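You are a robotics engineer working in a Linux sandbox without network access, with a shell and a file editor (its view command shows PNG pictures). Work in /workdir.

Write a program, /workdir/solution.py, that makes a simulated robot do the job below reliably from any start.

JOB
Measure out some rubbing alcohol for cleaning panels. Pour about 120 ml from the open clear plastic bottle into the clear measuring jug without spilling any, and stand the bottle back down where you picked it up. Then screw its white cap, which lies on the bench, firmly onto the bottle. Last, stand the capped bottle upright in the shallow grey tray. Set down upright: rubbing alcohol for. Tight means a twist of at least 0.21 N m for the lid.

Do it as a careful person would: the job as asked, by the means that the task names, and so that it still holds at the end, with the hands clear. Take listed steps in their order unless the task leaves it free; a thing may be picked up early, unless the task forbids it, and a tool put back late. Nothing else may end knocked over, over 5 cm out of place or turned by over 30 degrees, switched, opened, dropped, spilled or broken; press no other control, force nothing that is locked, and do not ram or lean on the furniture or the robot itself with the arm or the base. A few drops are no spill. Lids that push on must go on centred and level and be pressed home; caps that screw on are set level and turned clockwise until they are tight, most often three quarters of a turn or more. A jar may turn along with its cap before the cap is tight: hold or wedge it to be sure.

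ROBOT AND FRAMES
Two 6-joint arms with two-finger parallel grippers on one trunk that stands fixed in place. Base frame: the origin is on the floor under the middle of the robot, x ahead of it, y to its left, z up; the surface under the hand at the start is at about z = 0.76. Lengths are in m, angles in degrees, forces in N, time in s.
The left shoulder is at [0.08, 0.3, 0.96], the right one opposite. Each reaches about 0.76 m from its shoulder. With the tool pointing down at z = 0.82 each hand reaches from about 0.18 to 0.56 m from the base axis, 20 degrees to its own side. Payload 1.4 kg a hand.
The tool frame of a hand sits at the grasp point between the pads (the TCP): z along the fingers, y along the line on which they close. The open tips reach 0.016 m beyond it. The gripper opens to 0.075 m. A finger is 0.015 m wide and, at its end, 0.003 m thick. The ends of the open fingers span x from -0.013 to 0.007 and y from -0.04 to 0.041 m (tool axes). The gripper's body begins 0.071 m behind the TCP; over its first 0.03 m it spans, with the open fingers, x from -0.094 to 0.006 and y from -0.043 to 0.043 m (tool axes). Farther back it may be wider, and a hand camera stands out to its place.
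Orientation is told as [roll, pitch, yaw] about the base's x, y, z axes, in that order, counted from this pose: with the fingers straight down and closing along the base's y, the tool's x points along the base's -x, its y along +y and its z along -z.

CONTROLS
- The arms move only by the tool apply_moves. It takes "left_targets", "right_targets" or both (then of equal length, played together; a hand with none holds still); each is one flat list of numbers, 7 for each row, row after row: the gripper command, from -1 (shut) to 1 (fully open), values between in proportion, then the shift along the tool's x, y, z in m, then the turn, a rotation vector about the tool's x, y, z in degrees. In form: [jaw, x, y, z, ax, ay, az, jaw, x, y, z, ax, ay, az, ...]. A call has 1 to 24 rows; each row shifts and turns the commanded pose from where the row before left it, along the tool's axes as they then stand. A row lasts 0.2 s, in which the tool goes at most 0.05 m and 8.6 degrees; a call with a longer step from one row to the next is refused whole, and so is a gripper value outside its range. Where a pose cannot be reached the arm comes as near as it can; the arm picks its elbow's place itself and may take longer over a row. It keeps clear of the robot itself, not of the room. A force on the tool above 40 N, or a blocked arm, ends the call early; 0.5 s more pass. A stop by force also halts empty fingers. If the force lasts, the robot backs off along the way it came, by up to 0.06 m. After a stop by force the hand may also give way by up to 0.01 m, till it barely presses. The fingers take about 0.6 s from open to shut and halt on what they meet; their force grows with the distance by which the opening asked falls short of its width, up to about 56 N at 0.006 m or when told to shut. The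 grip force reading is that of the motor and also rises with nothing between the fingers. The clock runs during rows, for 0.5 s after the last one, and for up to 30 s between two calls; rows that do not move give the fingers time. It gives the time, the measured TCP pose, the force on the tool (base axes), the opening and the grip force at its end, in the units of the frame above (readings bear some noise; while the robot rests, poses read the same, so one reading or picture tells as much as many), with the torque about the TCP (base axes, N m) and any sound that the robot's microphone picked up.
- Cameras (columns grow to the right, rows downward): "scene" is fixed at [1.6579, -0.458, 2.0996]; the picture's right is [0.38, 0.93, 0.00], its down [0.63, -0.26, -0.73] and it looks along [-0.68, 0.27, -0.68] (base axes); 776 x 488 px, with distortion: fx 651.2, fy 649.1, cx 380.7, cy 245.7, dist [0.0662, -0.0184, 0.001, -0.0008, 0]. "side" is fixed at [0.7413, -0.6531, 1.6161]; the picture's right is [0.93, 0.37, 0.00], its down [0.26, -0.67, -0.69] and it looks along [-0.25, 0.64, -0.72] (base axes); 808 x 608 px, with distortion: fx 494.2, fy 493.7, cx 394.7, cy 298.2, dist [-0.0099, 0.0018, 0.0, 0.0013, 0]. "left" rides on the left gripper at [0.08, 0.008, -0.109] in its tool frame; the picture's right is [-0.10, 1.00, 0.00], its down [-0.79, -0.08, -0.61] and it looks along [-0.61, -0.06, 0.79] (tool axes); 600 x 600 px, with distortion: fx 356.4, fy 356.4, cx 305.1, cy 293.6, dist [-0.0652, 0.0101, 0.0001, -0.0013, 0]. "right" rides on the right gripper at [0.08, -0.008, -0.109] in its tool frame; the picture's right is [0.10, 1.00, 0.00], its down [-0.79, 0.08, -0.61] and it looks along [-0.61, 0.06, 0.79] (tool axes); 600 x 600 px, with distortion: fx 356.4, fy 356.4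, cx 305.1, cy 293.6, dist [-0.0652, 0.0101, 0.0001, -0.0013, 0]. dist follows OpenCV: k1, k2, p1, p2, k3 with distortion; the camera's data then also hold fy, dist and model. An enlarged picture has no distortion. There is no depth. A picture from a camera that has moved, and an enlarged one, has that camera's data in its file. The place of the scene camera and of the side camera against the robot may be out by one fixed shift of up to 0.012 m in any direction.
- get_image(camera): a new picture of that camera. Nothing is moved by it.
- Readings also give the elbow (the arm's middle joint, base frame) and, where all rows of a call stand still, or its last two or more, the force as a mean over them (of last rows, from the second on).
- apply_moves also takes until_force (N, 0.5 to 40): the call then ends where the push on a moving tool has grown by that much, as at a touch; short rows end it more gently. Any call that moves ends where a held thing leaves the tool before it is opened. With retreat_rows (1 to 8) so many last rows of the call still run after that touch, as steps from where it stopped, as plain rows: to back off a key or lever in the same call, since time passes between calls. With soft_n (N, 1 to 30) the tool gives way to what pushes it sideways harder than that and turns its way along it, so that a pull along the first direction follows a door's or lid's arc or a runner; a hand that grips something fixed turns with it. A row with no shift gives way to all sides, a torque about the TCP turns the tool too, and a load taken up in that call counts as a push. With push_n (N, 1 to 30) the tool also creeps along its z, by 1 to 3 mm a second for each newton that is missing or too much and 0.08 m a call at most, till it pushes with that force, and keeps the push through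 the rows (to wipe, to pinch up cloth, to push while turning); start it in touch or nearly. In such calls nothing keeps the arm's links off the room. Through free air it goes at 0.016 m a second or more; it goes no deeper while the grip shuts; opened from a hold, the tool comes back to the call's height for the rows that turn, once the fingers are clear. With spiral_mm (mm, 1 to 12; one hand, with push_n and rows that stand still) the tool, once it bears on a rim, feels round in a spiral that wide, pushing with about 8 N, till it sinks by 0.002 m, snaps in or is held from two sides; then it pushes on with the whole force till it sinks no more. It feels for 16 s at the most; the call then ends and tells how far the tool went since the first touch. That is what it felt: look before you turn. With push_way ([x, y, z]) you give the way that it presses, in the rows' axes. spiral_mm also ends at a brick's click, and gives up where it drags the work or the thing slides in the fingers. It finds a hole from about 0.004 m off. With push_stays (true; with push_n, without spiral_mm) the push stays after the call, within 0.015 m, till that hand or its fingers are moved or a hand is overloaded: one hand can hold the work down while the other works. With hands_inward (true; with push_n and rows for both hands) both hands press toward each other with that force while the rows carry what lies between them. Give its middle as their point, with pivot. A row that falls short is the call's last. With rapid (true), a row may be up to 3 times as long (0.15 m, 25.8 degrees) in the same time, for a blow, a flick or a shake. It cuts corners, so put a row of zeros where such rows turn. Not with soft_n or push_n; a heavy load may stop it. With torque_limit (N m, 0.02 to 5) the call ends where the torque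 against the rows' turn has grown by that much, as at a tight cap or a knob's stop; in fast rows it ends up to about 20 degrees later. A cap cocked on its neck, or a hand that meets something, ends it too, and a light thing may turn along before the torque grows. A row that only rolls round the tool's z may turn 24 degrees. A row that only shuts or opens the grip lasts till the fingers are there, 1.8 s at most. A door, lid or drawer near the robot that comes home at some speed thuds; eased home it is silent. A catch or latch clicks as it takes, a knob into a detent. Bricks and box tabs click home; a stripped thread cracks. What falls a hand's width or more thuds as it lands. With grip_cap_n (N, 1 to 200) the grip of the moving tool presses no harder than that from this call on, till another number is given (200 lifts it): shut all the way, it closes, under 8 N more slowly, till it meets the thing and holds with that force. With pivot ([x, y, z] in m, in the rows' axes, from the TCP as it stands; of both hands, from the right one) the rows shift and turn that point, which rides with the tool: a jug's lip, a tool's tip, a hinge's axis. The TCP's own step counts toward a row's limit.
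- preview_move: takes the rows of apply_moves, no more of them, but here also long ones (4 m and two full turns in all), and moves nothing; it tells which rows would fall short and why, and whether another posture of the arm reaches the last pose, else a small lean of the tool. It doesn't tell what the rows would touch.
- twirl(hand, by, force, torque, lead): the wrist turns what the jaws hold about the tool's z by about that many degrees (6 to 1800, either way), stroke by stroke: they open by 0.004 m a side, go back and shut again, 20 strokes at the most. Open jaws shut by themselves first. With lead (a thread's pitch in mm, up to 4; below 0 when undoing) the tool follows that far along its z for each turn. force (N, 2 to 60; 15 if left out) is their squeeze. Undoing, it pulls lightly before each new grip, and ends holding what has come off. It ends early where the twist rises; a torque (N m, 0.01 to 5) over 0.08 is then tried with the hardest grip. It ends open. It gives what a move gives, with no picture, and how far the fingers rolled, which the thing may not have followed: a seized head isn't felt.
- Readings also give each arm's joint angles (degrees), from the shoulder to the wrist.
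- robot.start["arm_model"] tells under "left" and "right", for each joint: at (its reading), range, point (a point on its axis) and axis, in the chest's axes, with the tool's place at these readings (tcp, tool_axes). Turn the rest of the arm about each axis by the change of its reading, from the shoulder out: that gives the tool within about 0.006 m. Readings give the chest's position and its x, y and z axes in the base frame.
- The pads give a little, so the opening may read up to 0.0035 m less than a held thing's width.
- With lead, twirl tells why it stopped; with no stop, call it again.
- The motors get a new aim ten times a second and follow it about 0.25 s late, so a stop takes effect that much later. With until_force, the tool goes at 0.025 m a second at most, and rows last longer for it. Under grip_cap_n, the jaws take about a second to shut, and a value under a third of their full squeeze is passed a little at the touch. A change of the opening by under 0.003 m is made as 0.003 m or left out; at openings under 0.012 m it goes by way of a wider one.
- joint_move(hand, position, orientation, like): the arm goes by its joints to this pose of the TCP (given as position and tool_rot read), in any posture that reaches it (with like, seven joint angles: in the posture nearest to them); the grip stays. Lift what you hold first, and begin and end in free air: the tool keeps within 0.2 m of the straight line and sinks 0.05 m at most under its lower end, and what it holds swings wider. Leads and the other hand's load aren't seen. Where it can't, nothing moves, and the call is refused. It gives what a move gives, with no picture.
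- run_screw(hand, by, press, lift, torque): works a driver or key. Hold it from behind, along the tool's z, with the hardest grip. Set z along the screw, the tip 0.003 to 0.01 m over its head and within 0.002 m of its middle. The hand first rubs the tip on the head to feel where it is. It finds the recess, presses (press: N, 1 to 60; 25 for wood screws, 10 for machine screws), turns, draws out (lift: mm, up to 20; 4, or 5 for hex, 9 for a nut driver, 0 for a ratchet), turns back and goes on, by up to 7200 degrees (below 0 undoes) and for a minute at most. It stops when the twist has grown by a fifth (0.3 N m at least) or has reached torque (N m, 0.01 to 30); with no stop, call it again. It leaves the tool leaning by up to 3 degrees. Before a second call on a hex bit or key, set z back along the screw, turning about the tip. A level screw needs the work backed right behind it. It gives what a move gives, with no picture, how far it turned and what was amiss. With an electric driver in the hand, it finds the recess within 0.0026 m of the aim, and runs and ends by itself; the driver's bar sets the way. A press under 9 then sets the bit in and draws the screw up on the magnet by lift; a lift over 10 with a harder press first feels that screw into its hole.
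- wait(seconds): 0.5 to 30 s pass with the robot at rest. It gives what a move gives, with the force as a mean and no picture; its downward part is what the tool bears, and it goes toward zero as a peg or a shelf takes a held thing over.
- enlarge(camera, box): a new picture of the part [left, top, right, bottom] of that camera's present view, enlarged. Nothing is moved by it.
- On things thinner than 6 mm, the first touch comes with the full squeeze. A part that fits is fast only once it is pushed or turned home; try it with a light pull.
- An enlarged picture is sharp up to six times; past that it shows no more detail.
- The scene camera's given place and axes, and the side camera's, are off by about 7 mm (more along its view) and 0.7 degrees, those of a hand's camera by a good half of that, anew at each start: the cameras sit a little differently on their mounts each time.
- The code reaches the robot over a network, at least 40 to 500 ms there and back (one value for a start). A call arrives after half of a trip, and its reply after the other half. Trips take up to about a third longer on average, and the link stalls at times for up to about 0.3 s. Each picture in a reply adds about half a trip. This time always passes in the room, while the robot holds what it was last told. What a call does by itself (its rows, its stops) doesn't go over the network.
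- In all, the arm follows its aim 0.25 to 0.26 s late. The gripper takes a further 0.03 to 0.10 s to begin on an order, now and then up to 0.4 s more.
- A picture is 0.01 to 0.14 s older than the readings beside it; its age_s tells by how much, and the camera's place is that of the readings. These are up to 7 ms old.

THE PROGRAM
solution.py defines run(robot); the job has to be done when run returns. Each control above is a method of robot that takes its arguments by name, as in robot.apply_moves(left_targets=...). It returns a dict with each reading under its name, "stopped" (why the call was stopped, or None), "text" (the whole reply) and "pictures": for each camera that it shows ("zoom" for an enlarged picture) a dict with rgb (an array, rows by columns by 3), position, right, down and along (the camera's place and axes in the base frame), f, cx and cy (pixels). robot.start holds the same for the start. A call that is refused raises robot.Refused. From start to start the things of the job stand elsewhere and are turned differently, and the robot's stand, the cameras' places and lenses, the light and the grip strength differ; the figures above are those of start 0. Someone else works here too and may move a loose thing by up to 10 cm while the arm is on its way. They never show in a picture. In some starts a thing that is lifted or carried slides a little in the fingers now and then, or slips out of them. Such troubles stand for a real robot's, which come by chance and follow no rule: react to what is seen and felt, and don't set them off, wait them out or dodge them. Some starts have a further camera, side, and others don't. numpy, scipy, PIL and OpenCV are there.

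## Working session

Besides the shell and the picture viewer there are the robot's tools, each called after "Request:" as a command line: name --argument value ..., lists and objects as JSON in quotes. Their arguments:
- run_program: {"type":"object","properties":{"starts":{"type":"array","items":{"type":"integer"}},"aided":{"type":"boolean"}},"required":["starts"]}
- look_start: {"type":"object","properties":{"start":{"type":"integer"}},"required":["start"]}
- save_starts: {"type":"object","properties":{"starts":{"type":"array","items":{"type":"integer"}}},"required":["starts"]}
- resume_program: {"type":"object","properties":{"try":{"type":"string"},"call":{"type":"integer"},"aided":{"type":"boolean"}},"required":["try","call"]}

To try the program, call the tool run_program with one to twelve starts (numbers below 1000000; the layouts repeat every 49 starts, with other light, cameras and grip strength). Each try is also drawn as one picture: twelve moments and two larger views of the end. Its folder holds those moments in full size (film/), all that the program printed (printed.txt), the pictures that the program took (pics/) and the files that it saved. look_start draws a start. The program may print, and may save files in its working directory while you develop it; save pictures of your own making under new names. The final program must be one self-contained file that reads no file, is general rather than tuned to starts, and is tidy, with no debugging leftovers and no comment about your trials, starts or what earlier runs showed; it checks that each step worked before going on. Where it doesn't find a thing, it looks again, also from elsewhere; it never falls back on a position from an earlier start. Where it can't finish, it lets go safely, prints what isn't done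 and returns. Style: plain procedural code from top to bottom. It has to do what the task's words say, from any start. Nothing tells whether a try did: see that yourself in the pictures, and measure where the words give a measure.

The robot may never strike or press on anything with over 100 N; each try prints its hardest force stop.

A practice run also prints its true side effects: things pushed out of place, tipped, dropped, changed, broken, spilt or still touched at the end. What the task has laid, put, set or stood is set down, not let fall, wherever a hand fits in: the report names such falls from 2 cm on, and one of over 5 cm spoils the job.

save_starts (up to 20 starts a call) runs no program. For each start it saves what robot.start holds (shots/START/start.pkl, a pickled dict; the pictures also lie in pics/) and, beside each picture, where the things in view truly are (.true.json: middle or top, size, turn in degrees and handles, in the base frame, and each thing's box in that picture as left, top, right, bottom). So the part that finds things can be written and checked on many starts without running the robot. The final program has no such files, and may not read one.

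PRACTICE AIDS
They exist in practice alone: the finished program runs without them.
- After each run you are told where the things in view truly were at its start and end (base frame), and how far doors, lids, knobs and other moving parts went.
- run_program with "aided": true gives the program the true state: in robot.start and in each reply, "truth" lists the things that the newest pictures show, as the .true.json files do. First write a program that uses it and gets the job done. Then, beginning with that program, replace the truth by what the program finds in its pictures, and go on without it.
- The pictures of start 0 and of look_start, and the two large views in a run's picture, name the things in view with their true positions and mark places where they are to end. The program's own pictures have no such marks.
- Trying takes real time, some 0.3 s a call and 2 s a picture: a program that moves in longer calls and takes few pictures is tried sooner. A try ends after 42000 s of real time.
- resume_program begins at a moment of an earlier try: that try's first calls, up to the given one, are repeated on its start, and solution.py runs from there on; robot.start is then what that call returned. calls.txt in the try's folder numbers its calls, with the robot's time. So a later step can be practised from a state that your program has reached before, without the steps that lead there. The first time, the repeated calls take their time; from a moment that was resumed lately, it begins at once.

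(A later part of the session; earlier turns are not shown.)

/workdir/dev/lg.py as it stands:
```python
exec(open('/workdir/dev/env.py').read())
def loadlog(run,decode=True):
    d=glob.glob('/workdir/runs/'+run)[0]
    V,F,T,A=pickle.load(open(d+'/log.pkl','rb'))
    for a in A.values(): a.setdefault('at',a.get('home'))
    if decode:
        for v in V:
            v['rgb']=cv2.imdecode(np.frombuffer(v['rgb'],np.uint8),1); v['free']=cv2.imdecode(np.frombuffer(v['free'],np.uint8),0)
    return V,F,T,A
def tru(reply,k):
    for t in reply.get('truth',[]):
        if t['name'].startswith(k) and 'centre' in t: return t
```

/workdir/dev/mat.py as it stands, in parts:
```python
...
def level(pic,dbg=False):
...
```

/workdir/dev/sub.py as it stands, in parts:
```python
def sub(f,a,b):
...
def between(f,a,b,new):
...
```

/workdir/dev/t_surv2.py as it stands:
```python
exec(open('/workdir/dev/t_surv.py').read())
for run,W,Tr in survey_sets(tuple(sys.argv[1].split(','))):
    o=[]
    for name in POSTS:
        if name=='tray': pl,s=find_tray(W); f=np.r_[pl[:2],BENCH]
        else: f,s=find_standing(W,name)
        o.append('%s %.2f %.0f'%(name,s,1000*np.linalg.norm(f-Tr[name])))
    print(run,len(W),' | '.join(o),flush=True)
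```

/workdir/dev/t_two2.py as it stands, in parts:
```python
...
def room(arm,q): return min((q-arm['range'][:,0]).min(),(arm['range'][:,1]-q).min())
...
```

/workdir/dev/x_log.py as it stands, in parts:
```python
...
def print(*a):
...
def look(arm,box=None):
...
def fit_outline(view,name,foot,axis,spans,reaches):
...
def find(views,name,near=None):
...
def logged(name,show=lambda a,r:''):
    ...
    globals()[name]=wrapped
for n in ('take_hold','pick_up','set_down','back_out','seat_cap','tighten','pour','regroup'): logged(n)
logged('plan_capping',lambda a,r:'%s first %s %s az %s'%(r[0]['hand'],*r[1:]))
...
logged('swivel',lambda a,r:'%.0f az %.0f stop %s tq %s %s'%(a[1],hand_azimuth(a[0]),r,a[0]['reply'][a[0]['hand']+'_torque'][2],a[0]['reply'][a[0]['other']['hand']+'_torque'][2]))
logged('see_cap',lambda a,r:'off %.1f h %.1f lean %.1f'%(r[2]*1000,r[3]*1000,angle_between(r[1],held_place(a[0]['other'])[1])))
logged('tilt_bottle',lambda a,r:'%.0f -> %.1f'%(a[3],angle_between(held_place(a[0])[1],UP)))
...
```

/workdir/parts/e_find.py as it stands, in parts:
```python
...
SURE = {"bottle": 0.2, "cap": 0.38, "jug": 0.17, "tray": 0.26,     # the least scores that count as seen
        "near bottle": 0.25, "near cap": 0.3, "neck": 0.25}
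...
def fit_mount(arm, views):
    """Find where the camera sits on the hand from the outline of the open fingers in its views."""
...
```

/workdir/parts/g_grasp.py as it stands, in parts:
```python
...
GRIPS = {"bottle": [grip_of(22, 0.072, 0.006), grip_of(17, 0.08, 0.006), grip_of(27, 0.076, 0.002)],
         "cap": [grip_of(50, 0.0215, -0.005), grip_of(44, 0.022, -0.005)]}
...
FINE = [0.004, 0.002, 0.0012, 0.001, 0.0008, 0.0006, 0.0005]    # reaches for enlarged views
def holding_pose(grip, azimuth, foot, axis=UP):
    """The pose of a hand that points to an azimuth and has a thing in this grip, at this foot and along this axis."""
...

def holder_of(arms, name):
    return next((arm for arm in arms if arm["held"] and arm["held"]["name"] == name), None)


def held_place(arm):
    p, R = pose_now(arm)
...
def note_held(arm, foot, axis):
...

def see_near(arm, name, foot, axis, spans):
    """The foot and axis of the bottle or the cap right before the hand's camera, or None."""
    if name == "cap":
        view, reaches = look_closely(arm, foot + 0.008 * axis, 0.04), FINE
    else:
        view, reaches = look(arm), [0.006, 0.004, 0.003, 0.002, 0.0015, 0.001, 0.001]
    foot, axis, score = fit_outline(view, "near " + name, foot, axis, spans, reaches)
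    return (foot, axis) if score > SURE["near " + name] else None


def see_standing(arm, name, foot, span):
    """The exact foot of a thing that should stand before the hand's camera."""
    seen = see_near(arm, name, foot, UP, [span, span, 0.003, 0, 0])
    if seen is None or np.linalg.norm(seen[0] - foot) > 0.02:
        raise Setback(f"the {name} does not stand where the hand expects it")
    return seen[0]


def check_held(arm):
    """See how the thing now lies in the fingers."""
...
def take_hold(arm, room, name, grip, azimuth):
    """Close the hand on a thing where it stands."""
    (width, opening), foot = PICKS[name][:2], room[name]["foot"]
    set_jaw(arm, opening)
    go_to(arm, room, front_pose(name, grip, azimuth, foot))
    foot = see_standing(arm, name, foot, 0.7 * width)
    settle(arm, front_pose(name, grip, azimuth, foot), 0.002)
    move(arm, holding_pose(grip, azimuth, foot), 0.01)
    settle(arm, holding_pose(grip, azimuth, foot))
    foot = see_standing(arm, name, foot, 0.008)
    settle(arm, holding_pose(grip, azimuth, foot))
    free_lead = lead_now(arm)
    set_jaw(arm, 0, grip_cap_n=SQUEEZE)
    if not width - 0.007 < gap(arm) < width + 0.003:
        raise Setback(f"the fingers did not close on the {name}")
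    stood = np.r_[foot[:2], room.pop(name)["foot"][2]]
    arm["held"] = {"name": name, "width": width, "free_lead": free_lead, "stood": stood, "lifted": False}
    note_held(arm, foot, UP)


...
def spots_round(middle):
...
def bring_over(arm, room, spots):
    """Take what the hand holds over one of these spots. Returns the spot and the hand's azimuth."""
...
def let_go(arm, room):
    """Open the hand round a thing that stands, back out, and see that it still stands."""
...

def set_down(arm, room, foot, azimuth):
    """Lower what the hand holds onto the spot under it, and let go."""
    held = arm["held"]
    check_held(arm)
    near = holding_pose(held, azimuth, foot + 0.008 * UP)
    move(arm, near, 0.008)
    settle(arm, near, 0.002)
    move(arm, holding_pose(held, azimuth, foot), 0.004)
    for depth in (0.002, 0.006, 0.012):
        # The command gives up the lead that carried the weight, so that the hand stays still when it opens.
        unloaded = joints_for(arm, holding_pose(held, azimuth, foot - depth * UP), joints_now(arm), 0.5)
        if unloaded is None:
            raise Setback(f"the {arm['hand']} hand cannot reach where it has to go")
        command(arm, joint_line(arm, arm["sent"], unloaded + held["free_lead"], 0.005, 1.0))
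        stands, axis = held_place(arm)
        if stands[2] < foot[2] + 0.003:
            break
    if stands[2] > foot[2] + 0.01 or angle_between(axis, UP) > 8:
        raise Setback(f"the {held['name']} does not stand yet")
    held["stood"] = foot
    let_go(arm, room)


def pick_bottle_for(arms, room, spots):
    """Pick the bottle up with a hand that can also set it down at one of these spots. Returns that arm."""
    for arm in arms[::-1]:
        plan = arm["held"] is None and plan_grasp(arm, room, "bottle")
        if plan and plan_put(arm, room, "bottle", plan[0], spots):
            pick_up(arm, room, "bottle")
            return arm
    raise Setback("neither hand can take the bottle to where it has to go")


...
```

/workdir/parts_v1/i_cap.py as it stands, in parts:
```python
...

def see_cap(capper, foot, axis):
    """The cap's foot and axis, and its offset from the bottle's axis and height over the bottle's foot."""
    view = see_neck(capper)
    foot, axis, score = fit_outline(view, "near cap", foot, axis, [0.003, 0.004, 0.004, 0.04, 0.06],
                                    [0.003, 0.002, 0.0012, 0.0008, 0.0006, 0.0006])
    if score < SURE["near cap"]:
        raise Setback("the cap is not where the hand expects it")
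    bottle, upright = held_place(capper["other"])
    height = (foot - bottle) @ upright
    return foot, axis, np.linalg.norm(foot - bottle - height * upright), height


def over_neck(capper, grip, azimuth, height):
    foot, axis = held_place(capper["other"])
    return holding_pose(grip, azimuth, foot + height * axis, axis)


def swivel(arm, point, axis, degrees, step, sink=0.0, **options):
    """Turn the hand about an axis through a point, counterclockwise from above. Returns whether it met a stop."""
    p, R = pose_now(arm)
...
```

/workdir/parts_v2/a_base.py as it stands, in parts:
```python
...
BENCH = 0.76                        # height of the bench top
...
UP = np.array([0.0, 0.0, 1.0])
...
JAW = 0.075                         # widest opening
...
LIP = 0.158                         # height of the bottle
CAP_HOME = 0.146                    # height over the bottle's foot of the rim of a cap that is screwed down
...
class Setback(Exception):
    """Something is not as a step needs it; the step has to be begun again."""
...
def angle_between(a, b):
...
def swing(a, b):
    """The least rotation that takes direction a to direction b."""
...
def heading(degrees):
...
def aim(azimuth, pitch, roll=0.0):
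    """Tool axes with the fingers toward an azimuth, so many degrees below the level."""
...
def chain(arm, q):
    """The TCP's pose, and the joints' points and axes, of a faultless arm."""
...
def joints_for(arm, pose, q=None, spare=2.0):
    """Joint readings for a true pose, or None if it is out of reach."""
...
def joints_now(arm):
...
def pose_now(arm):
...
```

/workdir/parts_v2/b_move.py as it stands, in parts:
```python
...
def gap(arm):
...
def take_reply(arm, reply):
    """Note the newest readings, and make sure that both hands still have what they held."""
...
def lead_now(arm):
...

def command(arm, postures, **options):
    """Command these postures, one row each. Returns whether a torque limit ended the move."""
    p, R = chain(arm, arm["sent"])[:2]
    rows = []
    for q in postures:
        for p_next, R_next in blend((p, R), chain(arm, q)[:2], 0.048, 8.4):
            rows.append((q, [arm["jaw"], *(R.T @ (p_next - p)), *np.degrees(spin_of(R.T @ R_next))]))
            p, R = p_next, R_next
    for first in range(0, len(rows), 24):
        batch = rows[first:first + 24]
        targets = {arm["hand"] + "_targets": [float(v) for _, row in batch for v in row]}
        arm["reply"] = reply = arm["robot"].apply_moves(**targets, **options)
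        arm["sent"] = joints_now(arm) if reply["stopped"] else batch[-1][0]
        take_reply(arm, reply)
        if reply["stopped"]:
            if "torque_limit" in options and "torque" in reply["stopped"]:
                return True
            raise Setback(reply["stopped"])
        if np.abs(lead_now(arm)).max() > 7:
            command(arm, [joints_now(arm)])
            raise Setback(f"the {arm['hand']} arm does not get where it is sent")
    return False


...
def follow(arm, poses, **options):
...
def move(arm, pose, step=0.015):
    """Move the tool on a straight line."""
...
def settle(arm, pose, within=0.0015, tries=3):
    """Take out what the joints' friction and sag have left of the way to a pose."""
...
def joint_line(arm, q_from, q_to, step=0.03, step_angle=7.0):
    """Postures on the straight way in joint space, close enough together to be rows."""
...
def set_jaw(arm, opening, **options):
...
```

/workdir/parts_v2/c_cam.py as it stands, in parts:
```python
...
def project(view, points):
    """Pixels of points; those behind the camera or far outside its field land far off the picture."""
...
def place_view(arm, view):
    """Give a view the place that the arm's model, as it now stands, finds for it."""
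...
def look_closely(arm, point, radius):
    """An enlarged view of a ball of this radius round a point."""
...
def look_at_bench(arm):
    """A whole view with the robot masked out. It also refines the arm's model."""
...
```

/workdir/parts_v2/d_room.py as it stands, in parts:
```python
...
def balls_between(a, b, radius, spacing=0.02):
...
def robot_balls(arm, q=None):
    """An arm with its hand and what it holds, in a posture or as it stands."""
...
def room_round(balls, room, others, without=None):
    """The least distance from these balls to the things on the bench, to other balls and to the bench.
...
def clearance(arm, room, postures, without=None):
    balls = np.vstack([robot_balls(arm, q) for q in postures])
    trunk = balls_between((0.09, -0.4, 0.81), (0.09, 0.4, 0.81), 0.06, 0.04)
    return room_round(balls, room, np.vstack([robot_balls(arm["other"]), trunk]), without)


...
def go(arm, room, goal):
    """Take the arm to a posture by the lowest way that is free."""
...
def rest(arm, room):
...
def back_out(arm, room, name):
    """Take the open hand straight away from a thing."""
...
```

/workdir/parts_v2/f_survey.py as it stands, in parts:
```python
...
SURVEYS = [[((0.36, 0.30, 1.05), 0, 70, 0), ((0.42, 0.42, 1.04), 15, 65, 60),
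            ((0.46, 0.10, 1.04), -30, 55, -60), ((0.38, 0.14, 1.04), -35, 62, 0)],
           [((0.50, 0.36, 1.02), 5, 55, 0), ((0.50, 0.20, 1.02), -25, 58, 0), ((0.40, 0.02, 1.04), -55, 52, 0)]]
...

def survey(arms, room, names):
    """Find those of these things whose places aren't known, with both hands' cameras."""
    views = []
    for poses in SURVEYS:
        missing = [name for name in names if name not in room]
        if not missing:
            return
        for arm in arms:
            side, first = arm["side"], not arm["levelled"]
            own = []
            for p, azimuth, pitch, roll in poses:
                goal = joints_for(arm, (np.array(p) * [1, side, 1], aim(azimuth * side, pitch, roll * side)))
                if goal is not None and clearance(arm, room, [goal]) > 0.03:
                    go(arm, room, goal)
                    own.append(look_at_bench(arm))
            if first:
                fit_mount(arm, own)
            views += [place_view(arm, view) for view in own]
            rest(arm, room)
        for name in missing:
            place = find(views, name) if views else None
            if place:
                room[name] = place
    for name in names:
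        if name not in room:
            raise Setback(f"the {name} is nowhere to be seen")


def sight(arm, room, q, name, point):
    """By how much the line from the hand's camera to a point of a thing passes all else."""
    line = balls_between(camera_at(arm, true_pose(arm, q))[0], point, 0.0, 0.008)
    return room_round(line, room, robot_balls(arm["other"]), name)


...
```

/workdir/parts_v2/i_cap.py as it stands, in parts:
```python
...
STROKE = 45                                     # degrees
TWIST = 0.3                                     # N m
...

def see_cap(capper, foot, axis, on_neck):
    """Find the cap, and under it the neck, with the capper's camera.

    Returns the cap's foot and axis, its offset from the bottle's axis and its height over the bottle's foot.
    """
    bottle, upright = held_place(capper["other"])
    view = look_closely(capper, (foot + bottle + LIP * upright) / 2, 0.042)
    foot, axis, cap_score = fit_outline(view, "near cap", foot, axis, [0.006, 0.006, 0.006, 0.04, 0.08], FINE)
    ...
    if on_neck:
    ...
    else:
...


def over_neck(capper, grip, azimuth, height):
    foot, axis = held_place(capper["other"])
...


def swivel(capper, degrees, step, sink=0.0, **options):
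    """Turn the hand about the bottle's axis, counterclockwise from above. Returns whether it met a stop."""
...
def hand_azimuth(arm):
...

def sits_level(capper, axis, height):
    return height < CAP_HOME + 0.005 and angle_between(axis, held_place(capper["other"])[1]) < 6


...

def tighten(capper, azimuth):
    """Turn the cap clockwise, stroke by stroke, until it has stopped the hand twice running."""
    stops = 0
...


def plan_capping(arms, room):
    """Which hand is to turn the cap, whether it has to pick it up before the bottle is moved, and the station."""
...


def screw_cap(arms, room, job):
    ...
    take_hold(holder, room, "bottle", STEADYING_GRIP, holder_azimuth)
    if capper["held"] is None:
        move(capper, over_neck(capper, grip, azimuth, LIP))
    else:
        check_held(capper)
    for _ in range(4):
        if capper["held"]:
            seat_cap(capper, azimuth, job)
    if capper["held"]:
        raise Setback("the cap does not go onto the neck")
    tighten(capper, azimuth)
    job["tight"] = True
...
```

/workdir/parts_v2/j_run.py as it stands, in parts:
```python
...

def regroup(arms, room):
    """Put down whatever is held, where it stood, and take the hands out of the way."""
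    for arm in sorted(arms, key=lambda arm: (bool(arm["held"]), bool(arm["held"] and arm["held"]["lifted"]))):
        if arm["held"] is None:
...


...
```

```bash
cd /workdir && cat v/surv.txt; grep -h "out of reach" -r runs/022_start113/calls.txt runs/022_start109/calls.txt | cut -c1-600 | head -5; head -3 runs/022_start113/calls.txt | cut -c1-300; cat > v/t8.py <<'P'
exec(open('/workdir/dev/lg.py').read())
for run,hand,a,b in (('022_start113','right',93,141),('022_start109','left',141,165)):
    V,F,T,A=loadlog(run,False); arm=A[hand]
    for t,h,st,r,sent,poses in T:
        if h==hand and a<t<b:
            arm['reply']=r; q=joints_now(arm); p=chain(arm,sent)[0]
            print(t,st[:4],'sent',sent.round(),'lead',(sent-q).round(1),'dp',((p-chain(arm,q)[0])*1000).round(),p.round(2),r[h+'_wrist_force'])
P
python3 v/t8.py | sed -E "s/ +/ /g; s/'//g" | cut -c1-190
```

```text
018_start0 8 bottle 0.39 1 | cap 0.54 1 | jug 0.35 3 | tray 0.49 0
018_start1 8 bottle 0.42 1 | cap 0.58 0 | jug 0.33 3 | tray 0.41 5
1 2.0 s apply_moves
2 4.2 s apply_moves
3 5.6 s apply_moves
93.4 [command, play, go, bring_to_jug] sent [ 76. 14. 79. 53. 126. 35.] lead [-0. 0.8 -1.1 -0.1 0.4 0.1] dp [2. 4. 1.] [0.24 0.09 1.06] [-0.1, -6.7, -4.8]
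95.6 [command, play, go, bring_to_jug] sent [100. 21. 75. 48. 140. 53.] lead [ 2.7 1.5 -1.3 -0.4 2.1 2.2] dp [-19. 9. 0.] [0.08 0.17 1.06] [0.7, -5.0, -2.3]
106.2 [wait, make_gauge, pour] sent [100. 21. 75. 48. 140. 53.] lead [ 2.6 1.4 -1.1 -0.5 2.1 2.1] dp [-18. 8. -0.] [0.08 0.17 1.06] [1.6, -2.6, -1.0]
107.7 [wait, make_gauge, pour] sent [100. 21. 75. 48. 140. 53.] lead [ 2.6 1.4 -1.1 -0.6 2.1 2.1] dp [-18. 8. -0.] [0.08 0.17 1.06] [0.7, -3.5, -1.1]
124.7 [command, play, go, rest] sent [ 3. -6. 90. 68. 85. -18.] lead [ 0.6 -4.5 7.1 -2.7 -1.7 0.9] dp [-16. 8. -12.] [ 0.36 -0.28 1.08] [-1.5, -0.4, -2.0]
125.9 [command, command, play, go] sent [ 2. -2. 83. 71. 87. -19.] lead [ 0.9 -4.1 7.3 -3.3 -1.1 0.8] dp [-13. 8. -13.] [ 0.38 -0.29 1.09] [-5.7, -1.1, -6.2]
127.0 [command, command, command, play] sent [ 1. 2. 76. 74. 88. -20.] lead [ 0.6 -4.1 7.7 -3.5 -1.2 0.8] dp [-12. 8. -13.] [ 0.39 -0.3 1.1 ] [-5.2, 1.0, -6.6]
128.2 [command, command, command, command] sent [ 1. 6. 68. 78. 89. -21.] lead [ 0.4 -4.9 9.5 -4.6 -1.2 0.6] dp [-12. 6. -14.] [ 0.4 -0.31 1.11] [-6.6, 0.6, -6.3]
129.4 [command, command, command, command] sent [ 0. 11. 59. 82. 90. -21.] lead [ 0.3 -5.1 10.2 -3.8 -1.3 0.4] dp [-14. 6. -15.] [ 0.42 -0.32 1.13] [-8.6, 0.8, -9.0]
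130.6 [command, command, command, command] sent [ -0. 16. 48. 86. 91. -22.] lead [ 0.1 -0.5 1.1 -0. 0.1 0.1] dp [-3. 0. -2.] [ 0.43 -0.32 1.14] [-1.5, 0.2, -2.1]
132.4 [command, set_jaw, regroup] sent [ -0. 16. 48. 86. 91. -22.] lead [ 0.1 -0.5 1.1 -0. 0.1 0.2] dp [-3. 0. -2.] [ 0.43 -0.32 1.14] [-3.8, 0.2, -4.6]
134.4 [command, play, go, rest] sent [-20. -14. 95. 73. 72. -35.] lead [-0.4 -0.9 1.3 -1.6 -1.6 -0.1] dp [ 2. 2. -1.] [ 0.31 -0.36 1.08] [3.6, -0.7, 4.5]
141.2 [command, play, go, go_to] sent [ 34. 57. 70. -28. 91. 2.] lead [ 0.2 -0.1 -1.6 -2.2 0.4 0.5] dp [ 6. -6. 22.] [ 0.64 -0.1 0.92] [-9.8, 7.3, -1.3]
142.3 [command, play, follow, move] sent [ 35. 58. 69. -27. 93. 2.] lead [ 0.2 -0.1 -1.6 -2. 0.3 0.6] dp [ 6. -6. 21.] [ 0.64 -0.1 0.92] [-4.4, 3.1, -1.4]
144.9 [command, play, follow, move] sent [ 35. 62. 69. -32. 93. 2.] lead [ 0.2 0.2 -0.9 -3.2 0.3 0.5] dp [ 5. -6. 17.] [ 0.64 -0.1 0.88] [-2.4, 2.1, -0.8]
145.9 [command, play, follow, move] sent [ 35. 62. 70. -33. 92. 2.] lead [ 0.2 0.1 -0.5 -2.4 0.2 0.3] dp [ 3. -4. 12.] [ 0.64 -0.1 0.88] [0.2, -0.2, 1.2]
146.9 [command, play, follow, move] sent [ 35. 62. 70. -32. 92. 2.] lead [ 0.1 -0. -0.1 -1.5 0.1 0.2] dp [ 2. -3. 8.] [ 0.64 -0.1 0.88] [4.8, -2.6, -1.5]
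148.0 [command, play, follow, move] sent [ 35. 62. 70. -31. 92. 2.] lead [ 0.2 -0.2 0.1 -0.5 0. 0.1] dp [-1. -2. 3.] [ 0.64 -0.09 0.87] [0.9, -0.9, 0.7]
149.7 [command, play, follow, move] sent [ 35. 63. 71. -31. 92. 1.] lead [ 0.1 0.6 0. 0.2 -0.1 -0. ] dp [-2. -0. -8.] [ 0.64 -0.09 0.86] [0.4, -0.1, 1.8]
151.2 [command, set_down, carry_bottle, stand_back] sent [ 34. 64. 71. -31. 92. 1.] lead [ 0. 1.6 -0.1 0.8 0. 0. ] dp [ -3. 2. -21.] [ 0.64 -0.09 0.84] [-6.1, 3.0, 4.3]
152.2 [command, set_down, carry_bottle, stand_back] sent [ 34. 65. 70. -31. 92. 1.] lead [ 0. 1.7 -0.1 1.3 -0.1 0. ] dp [ -4. 2. -25.] [ 0.64 -0.09 0.84] [-4.2, 2.0, 3.7]
153.5 [command, set_down, carry_bottle, stand_back] sent [ 34. 66. 70. -32. 92. 1.] lead [0. 1.8 0.1 1.8 0. 0. ] dp [ -6. 4. -30.] [ 0.64 -0.09 0.83] [-3.8, 4.0, 3.7]
155.5 [command, set_jaw, let_go, set_down] sent [ 34. 66. 70. -32. 92. 1.] lead [0. 2. 0.1 1.9 0. 0.1] dp [ -6. 4. -32.] [ 0.64 -0.09 0.83] [-0.1, 0.7, 0.7]
157.8 [command, play, back_out, let_go] sent [ 35. 47. 99. -42. 92. 2.] lead [-0. -2.9 -2.7 8.6 -0.2 0.1] dp [ 2. -2. 16.] [ 0.58 -0.05 0.87] [5.1, -3.4, -3.2]
158.8 [command, command, play, back_out] sent [ 35. 50. 101. -50. 93. 1.] lead [-0. -1.6 -1.5 8.1 -0. 0. ] dp [-1. 1. -5.] [ 0.57 -0.05 0.86] [-2.5, 1.9, 5.0]
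160.5 [command, command, command, play] sent [ 35. 51. 104. -61. 93. 1.] lead [0. 0. 0. 0. 0. 0.] dp [0. 0. 0.] [ 0.57 -0.05 0.86] [-0.8, 0.8, 1.6]
162.2 [command, set_jaw, regroup] sent [ 35. 51. 104. -61. 93. 1.] lead [ 0. 0. -0. -0. 0. -0.] dp [-0. 0. -0.] [ 0.57 -0.05 0.86] [-0.9, 0.1, 0.6]
164.5 [command, play, back_out, regroup] sent [ 35. 36. 126. -67. 93. 1.] lead [ 0.1 -1.4 0.1 0.5 0.2 0. ] dp [ 0. -0. 10.] [ 0.51 -0. 0.9 ] [1.6, -0.7, -0.9]
```

```bash
cd /workdir && grep -h SHORT runs/022_*/log.txt | cut -c1-330 | head -8; cat v/surv.txt; python3 - <<'P'
exec(open('/workdir/dev/lg.py').read())
V,F,T,A=loadlog('022_start109',False); print(A['left']['range'].T)
for t,h,st,r,sent,poses in T:
    if 151<t<161: print(t,r['left_joint angles'],r['left_position'],r['left_tool_rot'],r['left_finger_gap'],r['left_torque'])
P
```

```text
  SHORT 155.5 ['command', 'set_jaw', 'let_go', 'set_down'] left hand out of reach, approached as far as the arm can: row 1 (row 1: the arm can't take that pose from this posture; short by 0.0 m and 4.0 degrees)
  SHORT 95.6 ['command', 'play', 'go', 'bring_to_jug'] right hand out of reach, approached as far as the arm can: row 6 (row 6: the arm would meet the robot's body; short by 0.02 m and 2.0 degrees)
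  SHORT 130.6 ['command', 'command', 'command', 'command'] right hand out of reach, approached as far as the arm can: row 1 (row 1: joint 4 at its end (1 is at the shoulder); short by 0.022 m and 2.0 degrees)
018_start0 8 bottle 0.39 1 | cap 0.54 1 | jug 0.35 3 | tray 0.49 0
018_start1 8 bottle 0.42 1 | cap 0.58 0 | jug 0.33 3 | tray 0.41 5
019_start109 8 bottle 0.38 0 | cap 0.58 1 | jug 0.35 4 | tray 0.44 2
019_start113 8 bottle 0.40 1 | cap 0.45 2 | jug 0.30 4 | tray 0.45 4
019_start116 8 bottle 0.35 1 | cap 0.53 1 | jug 0.35 2 | tray 0.40 3
022_start105 8 bottle 0.23 3 | cap 0.45 4 | jug 0.22 4 | tray 0.41 4
[[-148.  -88.    2.  -88.    2. -118.]
 [ 173.  118.  175.   88.  178.  118.]]
151.2 [34.5, 62.7, 0.0, 70.6, -31.6, 92.3, 1.5] [0.6406, -0.092, 0.8656] [-4.9, -78.3, -27.2] 0.0573 [0.05, 0.17, -0.01]
152.2 [34.5, 63.0, 0.0, 70.6, -32.6, 92.3, 1.5] [0.6415, -0.0924, 0.8651] [-5.3, -78.9, -26.7] 0.0573 [0.1, 0.17, 0.03]
153.5 [34.5, 63.7, 0.0, 70.3, -33.8, 92.3, 1.5] [0.643, -0.0938, 0.8644] [-6.1, -79.8, -26.0] 0.0573 [0.09, 0.13, -0.01]
155.5 [34.5, 63.5, 0.0, 70.2, -33.8, 92.3, 1.4] [0.6433, -0.0938, 0.8666] [-5.8, -80.0, -26.3] 0.075 [0.02, 0.03, -0.02]
157.8 [34.6, 49.9, 0.0, 101.3, -50.0, 92.5, 1.5] [0.5736, -0.047, 0.855] [-4.9, -78.9, -27.0] 0.075 [0.03, 0.05, 0.02]
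158.8 [34.7, 51.5, 0.0, 102.9, -58.2, 92.6, 1.4] [0.5743, -0.048, 0.8603] [-10.6, -83.8, -21.4] 0.075 [0.12, 0.14, 0.02]
160.5 [34.7, 51.3, 0.0, 104.3, -61.2, 92.7, 1.3] [0.572, -0.046, 0.8638] [-14.0, -85.4, -17.9] 0.075 [0.32, 0.46, 0.11]
```

```bash
cd /workdir && cat v/surv.txt | tail -4; cat > solution.py <<'P'
def run(robot):
    def show(n,r): print(n,r['t'],r['right_position'],r['right_tool_rot'],r['right_finger_gap'],r['stopped'],[l[:200] for l in r['text'].split('\n') if 'reach' in l or 'joint_move' in l or 'posture' in l])
    r=robot.apply_moves(right_targets=[0,0,0,-.02,0,0,0]*5); show('up',r)
    r=robot.apply_moves(right_targets=[0,-.03,0,0,0,0,0]*8); show('far',r)
    r=robot.apply_moves(right_targets=[0,0,0,0,0,0,0]*2); show('still',r)
    for k in range(2):
        r=robot.joint_move(hand='right',position=r['right_position'],orientation=r['right_tool_rot'],like=r['right_joint angles']); show('jm',r)
    r=robot.apply_moves(right_targets=[0,.03,0,0,0,0,0]*4); show('back',r)
    r=robot.joint_move(hand='right',position=r['right_position'],orientation=r['right_tool_rot'],like=r['right_joint angles']); show('jm',r)
    r=robot.apply_moves(right_targets=[0,.03,0.02,0.015,0,0,0]*14); show('body',r)
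    try:
        r=robot.joint_move(hand='right',position=r['right_position'],orientation=r['right_tool_rot'],like=r['right_joint angles']); show('jm',r)
    except robot.Refused as e: print('refused',e)
    r=robot.apply_moves(right_targets=[0,-.03,0,-0.02,0,0,0]*2); show('out',r)
P
```

```text
022_start105 8 bottle 0.23 3 | cap 0.45 4 | jug 0.22 4 | tray 0.41 4
022_start109 8 bottle 0.34 1 | cap 0.54 2 | jug 0.33 3 | tray 0.45 0
022_start113 8 bottle 0.38 0 | cap 0.40 3 | jug 0.30 6 | tray 0.44 6
022_start117 8 bottle 0.25 2 | cap 0.52 3 | jug 0.33 1 | tray 0.34 4
```

Request:
run_program --starts '[0]' --aided true

```text
start 0: the program ran to its end; ended at 14 s after 10 calls; force stops 0; side effects: none; picture: runs/023_start0/film.png
truly, at the start (base frame, m): rubbing alcohol bottle middle [0.474, 0.085, 0.839], turned -140.0 degrees; measuring jug middle [0.569, 0.324, 0.832], turned -126.0 degrees; tray for finished work top [0.5, -0.27, 0.764], turned -90.0 degrees; tray for finished work middle [0.5, -0.27, 0.777], turned -90.0 degrees; lid middle [0.48, -0.03, 0.768], turned -90.0 degrees; press plug middle [0.715, -0.25, 0.814], turned -180.0 degrees
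truly, at the end (base frame, m): rubbing alcohol bottle middle [0.474, 0.085, 0.839], turned -140.0 degrees; measuring jug middle [0.569, 0.324, 0.832], turned -126.0 degrees; tray for finished work top [0.5, -0.27, 0.764], turned -90.0 degrees; lid middle [0.48, -0.03, 0.768], turned -90.0 degrees; tray for finished work middle [0.5, -0.27, 0.777], turned -90.0 degrees
up 1.9 [0.399, -0.3014, 0.9839] [0.5, 0.3, -0.1] 0.0381 None []
far 3.2 [0.4391, -0.3016, 0.9956] [0.5, -1.8, 0.0] 0.0381 None ['right hand out of reach, approached as far as the arm can: row 2 (row 2: joint 4 at its end (1 is at the shoulder); short by 0.021 m and 0.0 degrees)']
still 4.4 [0.4384, -0.3013, 0.9944] [0.5, -1.6, 0.0] 0.0381 None []
jm 5.4 [0.4384, -0.3014, 0.9944] [0.5, -1.6, 0.0] 0.0381 None []
jm 6.3 [0.4384, -0.3014, 0.9943] [0.5, -1.6, 0.0] 0.0381 None []
back 8.0 [0.3171, -0.3005, 0.9873] [0.5, -0.9, -0.1] 0.0381 None []
jm 9.0 [0.3155, -0.3, 0.9858] [0.4, -0.5, 0.0] 0.0381 None []
body 11.4 [0.1028, -0.1537, 0.8791] [0.9, -0.7, 0.5] 0.0381 None ["right hand out of reach, approached as far as the arm can: row 8 (row 8: the arm would meet the robot's body; short by 0.029 m and 0.0 degrees)"]
jm 12.5 [0.1024, -0.1533, 0.8792] [0.9, -0.5, 0.2] 0.0381 None []
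out 13.7 [0.1622, -0.1549, 0.9185] [0.7, -0.8, -0.2] 0.0381 None []
```

```bash
cd /workdir
python3 - <<'P'
exec(open('dev/sub.py').read())
sub('b_move.py','''        if np.abs(lead_now(arm)).max() > 7:
            command(arm, [joints_now(arm)])
            raise Setback(f"the {arm['hand']} arm does not get where it is sent")
    return False
''','''        if "out of reach" in reply["text"] or np.abs(lead_now(arm)).max() > 7:
            stand_easy(arm)
            if np.abs(postures[-1] - arm["sent"]).max() > 7:
                raise Setback(f"the {arm['hand']} arm does not get where it is sent")
            break
    return False
''')
sub('b_move.py','''def command(arm, postures, **options):''','''def stand_easy(arm):
    """Command the pose in which the arm stands."""
    hand, reply, arm["sent"] = arm["hand"], arm["reply"], joints_now(arm)
    take_reply(arm, arm["robot"].joint_move(hand=hand, position=reply[hand + "_position"],
                                            orientation=reply[hand + "_tool_rot"], like=reply[hand + "_joint angles"]))


def command(arm, postures, **options):''')
sub('d_room.py','''    trunk = balls_between((0.09, -0.4, 0.81), (0.09, 0.4, 0.81), 0.06, 0.04)
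    return room_round(balls, room, np.vstack([robot_balls(arm["other"]), trunk]), without)
''','''    trunk = [balls_between((0.09, -0.4, 0.81), (0.09, 0.4, 0.81), 0.06, 0.04), balls_between((0, 0, 0.8), (0, 0, 1.3), 0.1, 0.05)]
    return room_round(balls, room, np.vstack([robot_balls(arm["other"]), *trunk]), without)
''')
between('f_survey.py','def survey(','def sight(','''def survey(arms, room, names):
    """Look for those of these things whose places aren't known, with the cameras of the empty hands."""
    views = []
    for poses in SURVEYS:
        missing = [name for name in names if name not in room and not holder_of(arms, name)]
        if not missing:
            return
        for arm in (arm for arm in arms if arm["held"] is None):
            side, first = arm["side"], not arm["levelled"]
            own = []
            for p, azimuth, pitch, roll in poses:
                goal = joints_for(arm, (np.array(p) * [1, side, 1], aim(azimuth * side, pitch, roll * side)))
                if goal is not None and clearance(arm, room, [goal]) > 0.03:
                    go(arm, room, goal)
                    own.append(look_at_bench(arm))
            if first:
                fit_mount(arm, own)
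            views += [place_view(arm, view) for view in own]
            rest(arm, room)
        for name in missing:
            place = find(views, name) if views else None
            if place:
                room[name] = place


''')
sub('g_grasp.py','''def holder_of(arms, name):
    return next((arm for arm in arms if arm["held"] and arm["held"]["name"] == name), None)


''','')
sub('f_survey.py','def survey(','''def holder_of(arms, name):
    return next((arm for arm in arms if arm["held"] and arm["held"]["name"] == name), None)


def survey(''')
between('g_grasp.py','def see_near(','def see_standing(','''def see_near(arm, name, foot, axis, spans):
    """The foot and axis of the bottle or the cap right before the hand's camera, or None."""
    for widen in (1.0, 1.5):
        if name == "cap":
            view, reaches = look_closely(arm, foot + 0.008 * axis, 0.04), FINE
        else:
            view, reaches = look(arm), [0.006, 0.004, 0.003, 0.002, 0.0015, 0.001, 0.001]
        *seen, score = fit_outline(view, "near " + name, foot, axis, widen * np.array(spans), reaches)
        if score > SURE["near " + name]:
            return seen
    return None


''')
sub('g_grasp.py','''    free_lead = lead_now(arm)
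''','''    if np.linalg.norm(pose_now(arm)[0] - holding_pose(grip, azimuth, foot)[0]) > 0.007:
        raise Setback(f"the {arm['hand']} hand does not get round the {name}")
    free_lead = lead_now(arm)
''')
between('g_grasp.py','def set_down(','def pick_bottle_for(','''def unload(arm, pose):
    """Command a pose with the lead of the empty hand, so that the hand will stay still when it opens."""
    q = joints_for(arm, pose, joints_now(arm), 0.5)
    if q is None:
        raise Setback(f"the {arm['hand']} hand cannot reach where it has to go")
    command(arm, joint_line(arm, arm["sent"], q + arm["held"]["free_lead"], 0.005, 1.0))


def set_down(arm, room, foot, azimuth):
    """Lower what the hand holds onto the spot under it, until the hand stays behind its command, and let go."""
    held = arm["held"]
    check_held(arm)
    near = holding_pose(held, azimuth, foot + 0.008 * UP)
    move(arm, near, 0.008)
    settle(arm, near, 0.002)
    move(arm, holding_pose(held, azimuth, foot), 0.004)
    for depth in np.arange(0.002, 0.025, 0.004):
        unload(arm, holding_pose(held, azimuth, foot - depth * UP))
        stands, axis = held_place(arm)
        if stands[2] > foot[2] - depth + 0.003:
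            break
    if stands[2] > foot[2] + 0.015 or angle_between(axis, UP) > 8:
        raise Setback(f"the {held['name']} does not stand yet")
    unload(arm, holding_pose(held, azimuth, stands - 0.002 * UP))
    held["stood"] = foot
    let_go(arm, room)


''')
between('i_cap.py','def see_cap(','def over_neck(','''def see_cap(capper, foot, axis):
    """Find the cap, and under it the neck, with the capper's camera.

    Returns the cap's foot and axis, its offset from the bottle's axis and its height over the bottle's foot.
    """
    bottle, upright = held_place(capper["other"])
    view = look_closely(capper, (foot + bottle + LIP * upright) / 2, 0.042)
    foot, axis, cap_score = fit_outline(view, "near cap", foot, axis, [0.006, 0.006, 0.006, 0.04, 0.12], FINE)
    rims = np.array([0.017 * heading(a) + z * UP for a in range(0, 360, 15) for z in (-0.0003, 0.016)])
    cv2.fillConvexPoly(view["free"], cv2.convexHull(project(view, foot + rims @ swing(UP, axis).T).astype(np.int32)), 0)
    bottle, _, neck_score = fit_outline(view, "neck", bottle, upright, [0.008, 0.008, 0.005, 0, 0], FINE)
    if cap_score < SURE["near cap"] or neck_score < SURE["neck"]:
        raise Setback("the cap or the bottle's neck is not where the hand expects it")
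    note_held(capper["other"], bottle, upright)
    height = (foot - bottle) @ upright
    return foot, axis, foot - bottle - height * upright, height


''')
between('i_cap.py','def sits_level(','def plan_capping(','''def is_seated(capper, foot, axis):
    """Whether the cap, looked for at this place, has sunk onto the neck and is level."""
    upright = held_place(capper["other"])[1]
    foot, axis, offset, height = see_cap(capper, foot, axis)
    seated = height < CAP_HOME + 0.006 and np.linalg.norm(offset) < 0.006 and angle_between(axis, upright) < 6
    if seated:
        note_held(capper["other"], foot - CAP_HOME * upright, upright)
    return seated


def seat_cap(capper, azimuth, nudge):
    """Set the cap level on the neck, aiming so far beyond its middle. If it does not sink on, lift it off again."""
    held, seated = capper["held"], False
    beyond = nudge * heading(azimuth)

    def aimed(height):
        p, R = over_neck(capper, held, azimuth, height)
        return p + beyond, R

    for height in (0.016, 0.005, 0.005, 0.005):
        settle(capper, aimed(LIP + height), 0.0008)
        foot, axis, offset, _ = see_cap(capper, *held_place(capper))
        note_held(capper, foot, axis)
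        if height < 0.01 and np.linalg.norm(offset - beyond) < 0.0013:
            break
    try:
        for height in (LIP + 0.002, LIP - 0.001, LIP - 0.005, CAP_HOME):
            move(capper, aimed(height), 0.002)
        seated = is_seated(capper, *held_place(capper))
        if not seated:
            p, R = pose_now(capper)
            follow(capper, [(p + 0.0002 * min(k, 6 * (28 - k)) * heading(40 * k), R) for k in range(1, 29)])
            seated = is_seated(capper, *held_place(capper))
    finally:
        if not seated and capper["held"]:
            p, R = pose_now(capper)
            move(capper, (p + 0.03 * UP, R), 0.004)
    return seated


def tighten(capper, azimuth):
    """Turn the cap clockwise, stroke by stroke, until it has stopped the hand twice running."""
    stops = 0
    for _ in range(20):
        command(capper, joint_line(capper, capper["sent"], capper["sent"] - 0.6 * lead_now(capper), 0.004, 1.0))
        set_jaw(capper, 0.05)
        swivel(capper, azimuth - hand_azimuth(capper), 7)
        foot, upright = held_place(capper["other"])
        if not is_seated(capper, foot + CAP_HOME * upright, upright):
            raise Setback("the cap does not sit level on the neck")
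        if stops == 2:
            return
        settle(capper, over_neck(capper, GRIPS["cap"][0], azimuth, CAP_HOME), 0.0015)
        set_jaw(capper, 0, grip_cap_n=32)
        if abs(gap(capper) - 0.031) > 0.003:
            raise Setback("the fingers did not close on the cap")
        stops = stops + 1 if swivel(capper, -STROKE, 3, 0.001, torque_limit=TWIST) else 0
    raise Setback("the cap does not get tight")


''')
between('i_cap.py','''    if capper["held"] is None:
        move(capper, over_neck''','''    tighten(capper, azimuth)
    job''','''    if capper["held"] is None:
        move(capper, over_neck(capper, grip, azimuth, LIP))
    else:
        check_held(capper)
        if not any(seat_cap(capper, azimuth, nudge) for nudge in (0.0, 0.003, -0.003, 0.0)):
            raise Setback("the cap does not go onto the neck")
        capper["held"] = None
        job["loose"].remove("cap")
        swivel(capper, -STROKE, 3, 0.002, torque_limit=TWIST)
''')
between('j_run.py','def regroup(','def run(','''def regroup(arms, room, job):
    """Take the empty hands out of the way, and put down whatever is held where it stood."""
    for arm in sorted(arms, key=lambda arm: bool(arm["held"])):
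        if arm["held"] is None:
            set_jaw(arm, JAW)
            if pose_now(arm)[0][2] < BENCH + 0.22:
                back_out(arm, room, None)
            rest(arm, room)
        elif not arm["held"]["lifted"]:
            let_go(arm, room)
    for arm in arms:
        if arm["held"]:
            survey(arms, room, job["loose"])
            set_down(arm, room, *bring_over(arm, room, spots_round(arm["held"]["stood"])))


def carry_out(step, words, arms, room, job):
    """Do a step. After a setback, clear the hands, look round and begin it again. Returns whether it is done."""
    for attempt in range(8):
        try:
            if attempt:
                regroup(arms, room, job)
            survey(arms, room, job["loose"])
            for name in job["loose"]:
                if name not in room and not holder_of(arms, name):
                    raise Setback(f"the {name} is nowhere to be seen")
            step(arms, room, job)
            return True
        except (Setback, arms[0]["robot"].Refused) as setback:
            print(f"While {words}: {setback}.")
    return False


''')
sub('j_run.py','''    try:
        regroup(arms, room)
''','''    try:
        regroup(arms, room, job)
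''')
sub('/workdir/dev/x_log.py',"(r[2]*1000,r[3]*1000,","(np.linalg.norm(r[2])*1000,r[3]*1000,")
sub('/workdir/dev/x_log.py',"for n in ('take_hold','pick_up','set_down','back_out','seat_cap','tighten','pour','regroup'): logged(n)","for n in ('take_hold','pick_up','set_down','back_out','tighten','pour','regroup','stand_easy','stand_in_tray'): logged(n)\nlogged('seat_cap',lambda a,r:str(r))\nlogged('unload',lambda a,r:'foot %s'%held_place(a[0])[0])")
P
dev/build.sh dev/x_log.py dev/x_dry.py; python3 -c "import solution" ; rm -f log.txt; cat dev/plan_all.sh; time dev/plan_all.sh | tail -8
```

```text
cd /workdir; export OMP_NUM_THREADS=1 OPENBLAS_NUM_THREADS=1; (timeout 550 python3 dev/t_plan.py $(seq 0 2 48) > /tmp/p0 &  timeout 550 python3 dev/t_plan.py $(seq 1 2 48) > /tmp/p1; wait); sort -n /tmp/p0 /tmp/p1 | sed 's/\[[LR][bc]\] //g' | cut -c1-200bash: dev/plan_all.sh: Permission denied

real	0m0.003s
user	0m0.001s
sys	0m0.003s
```

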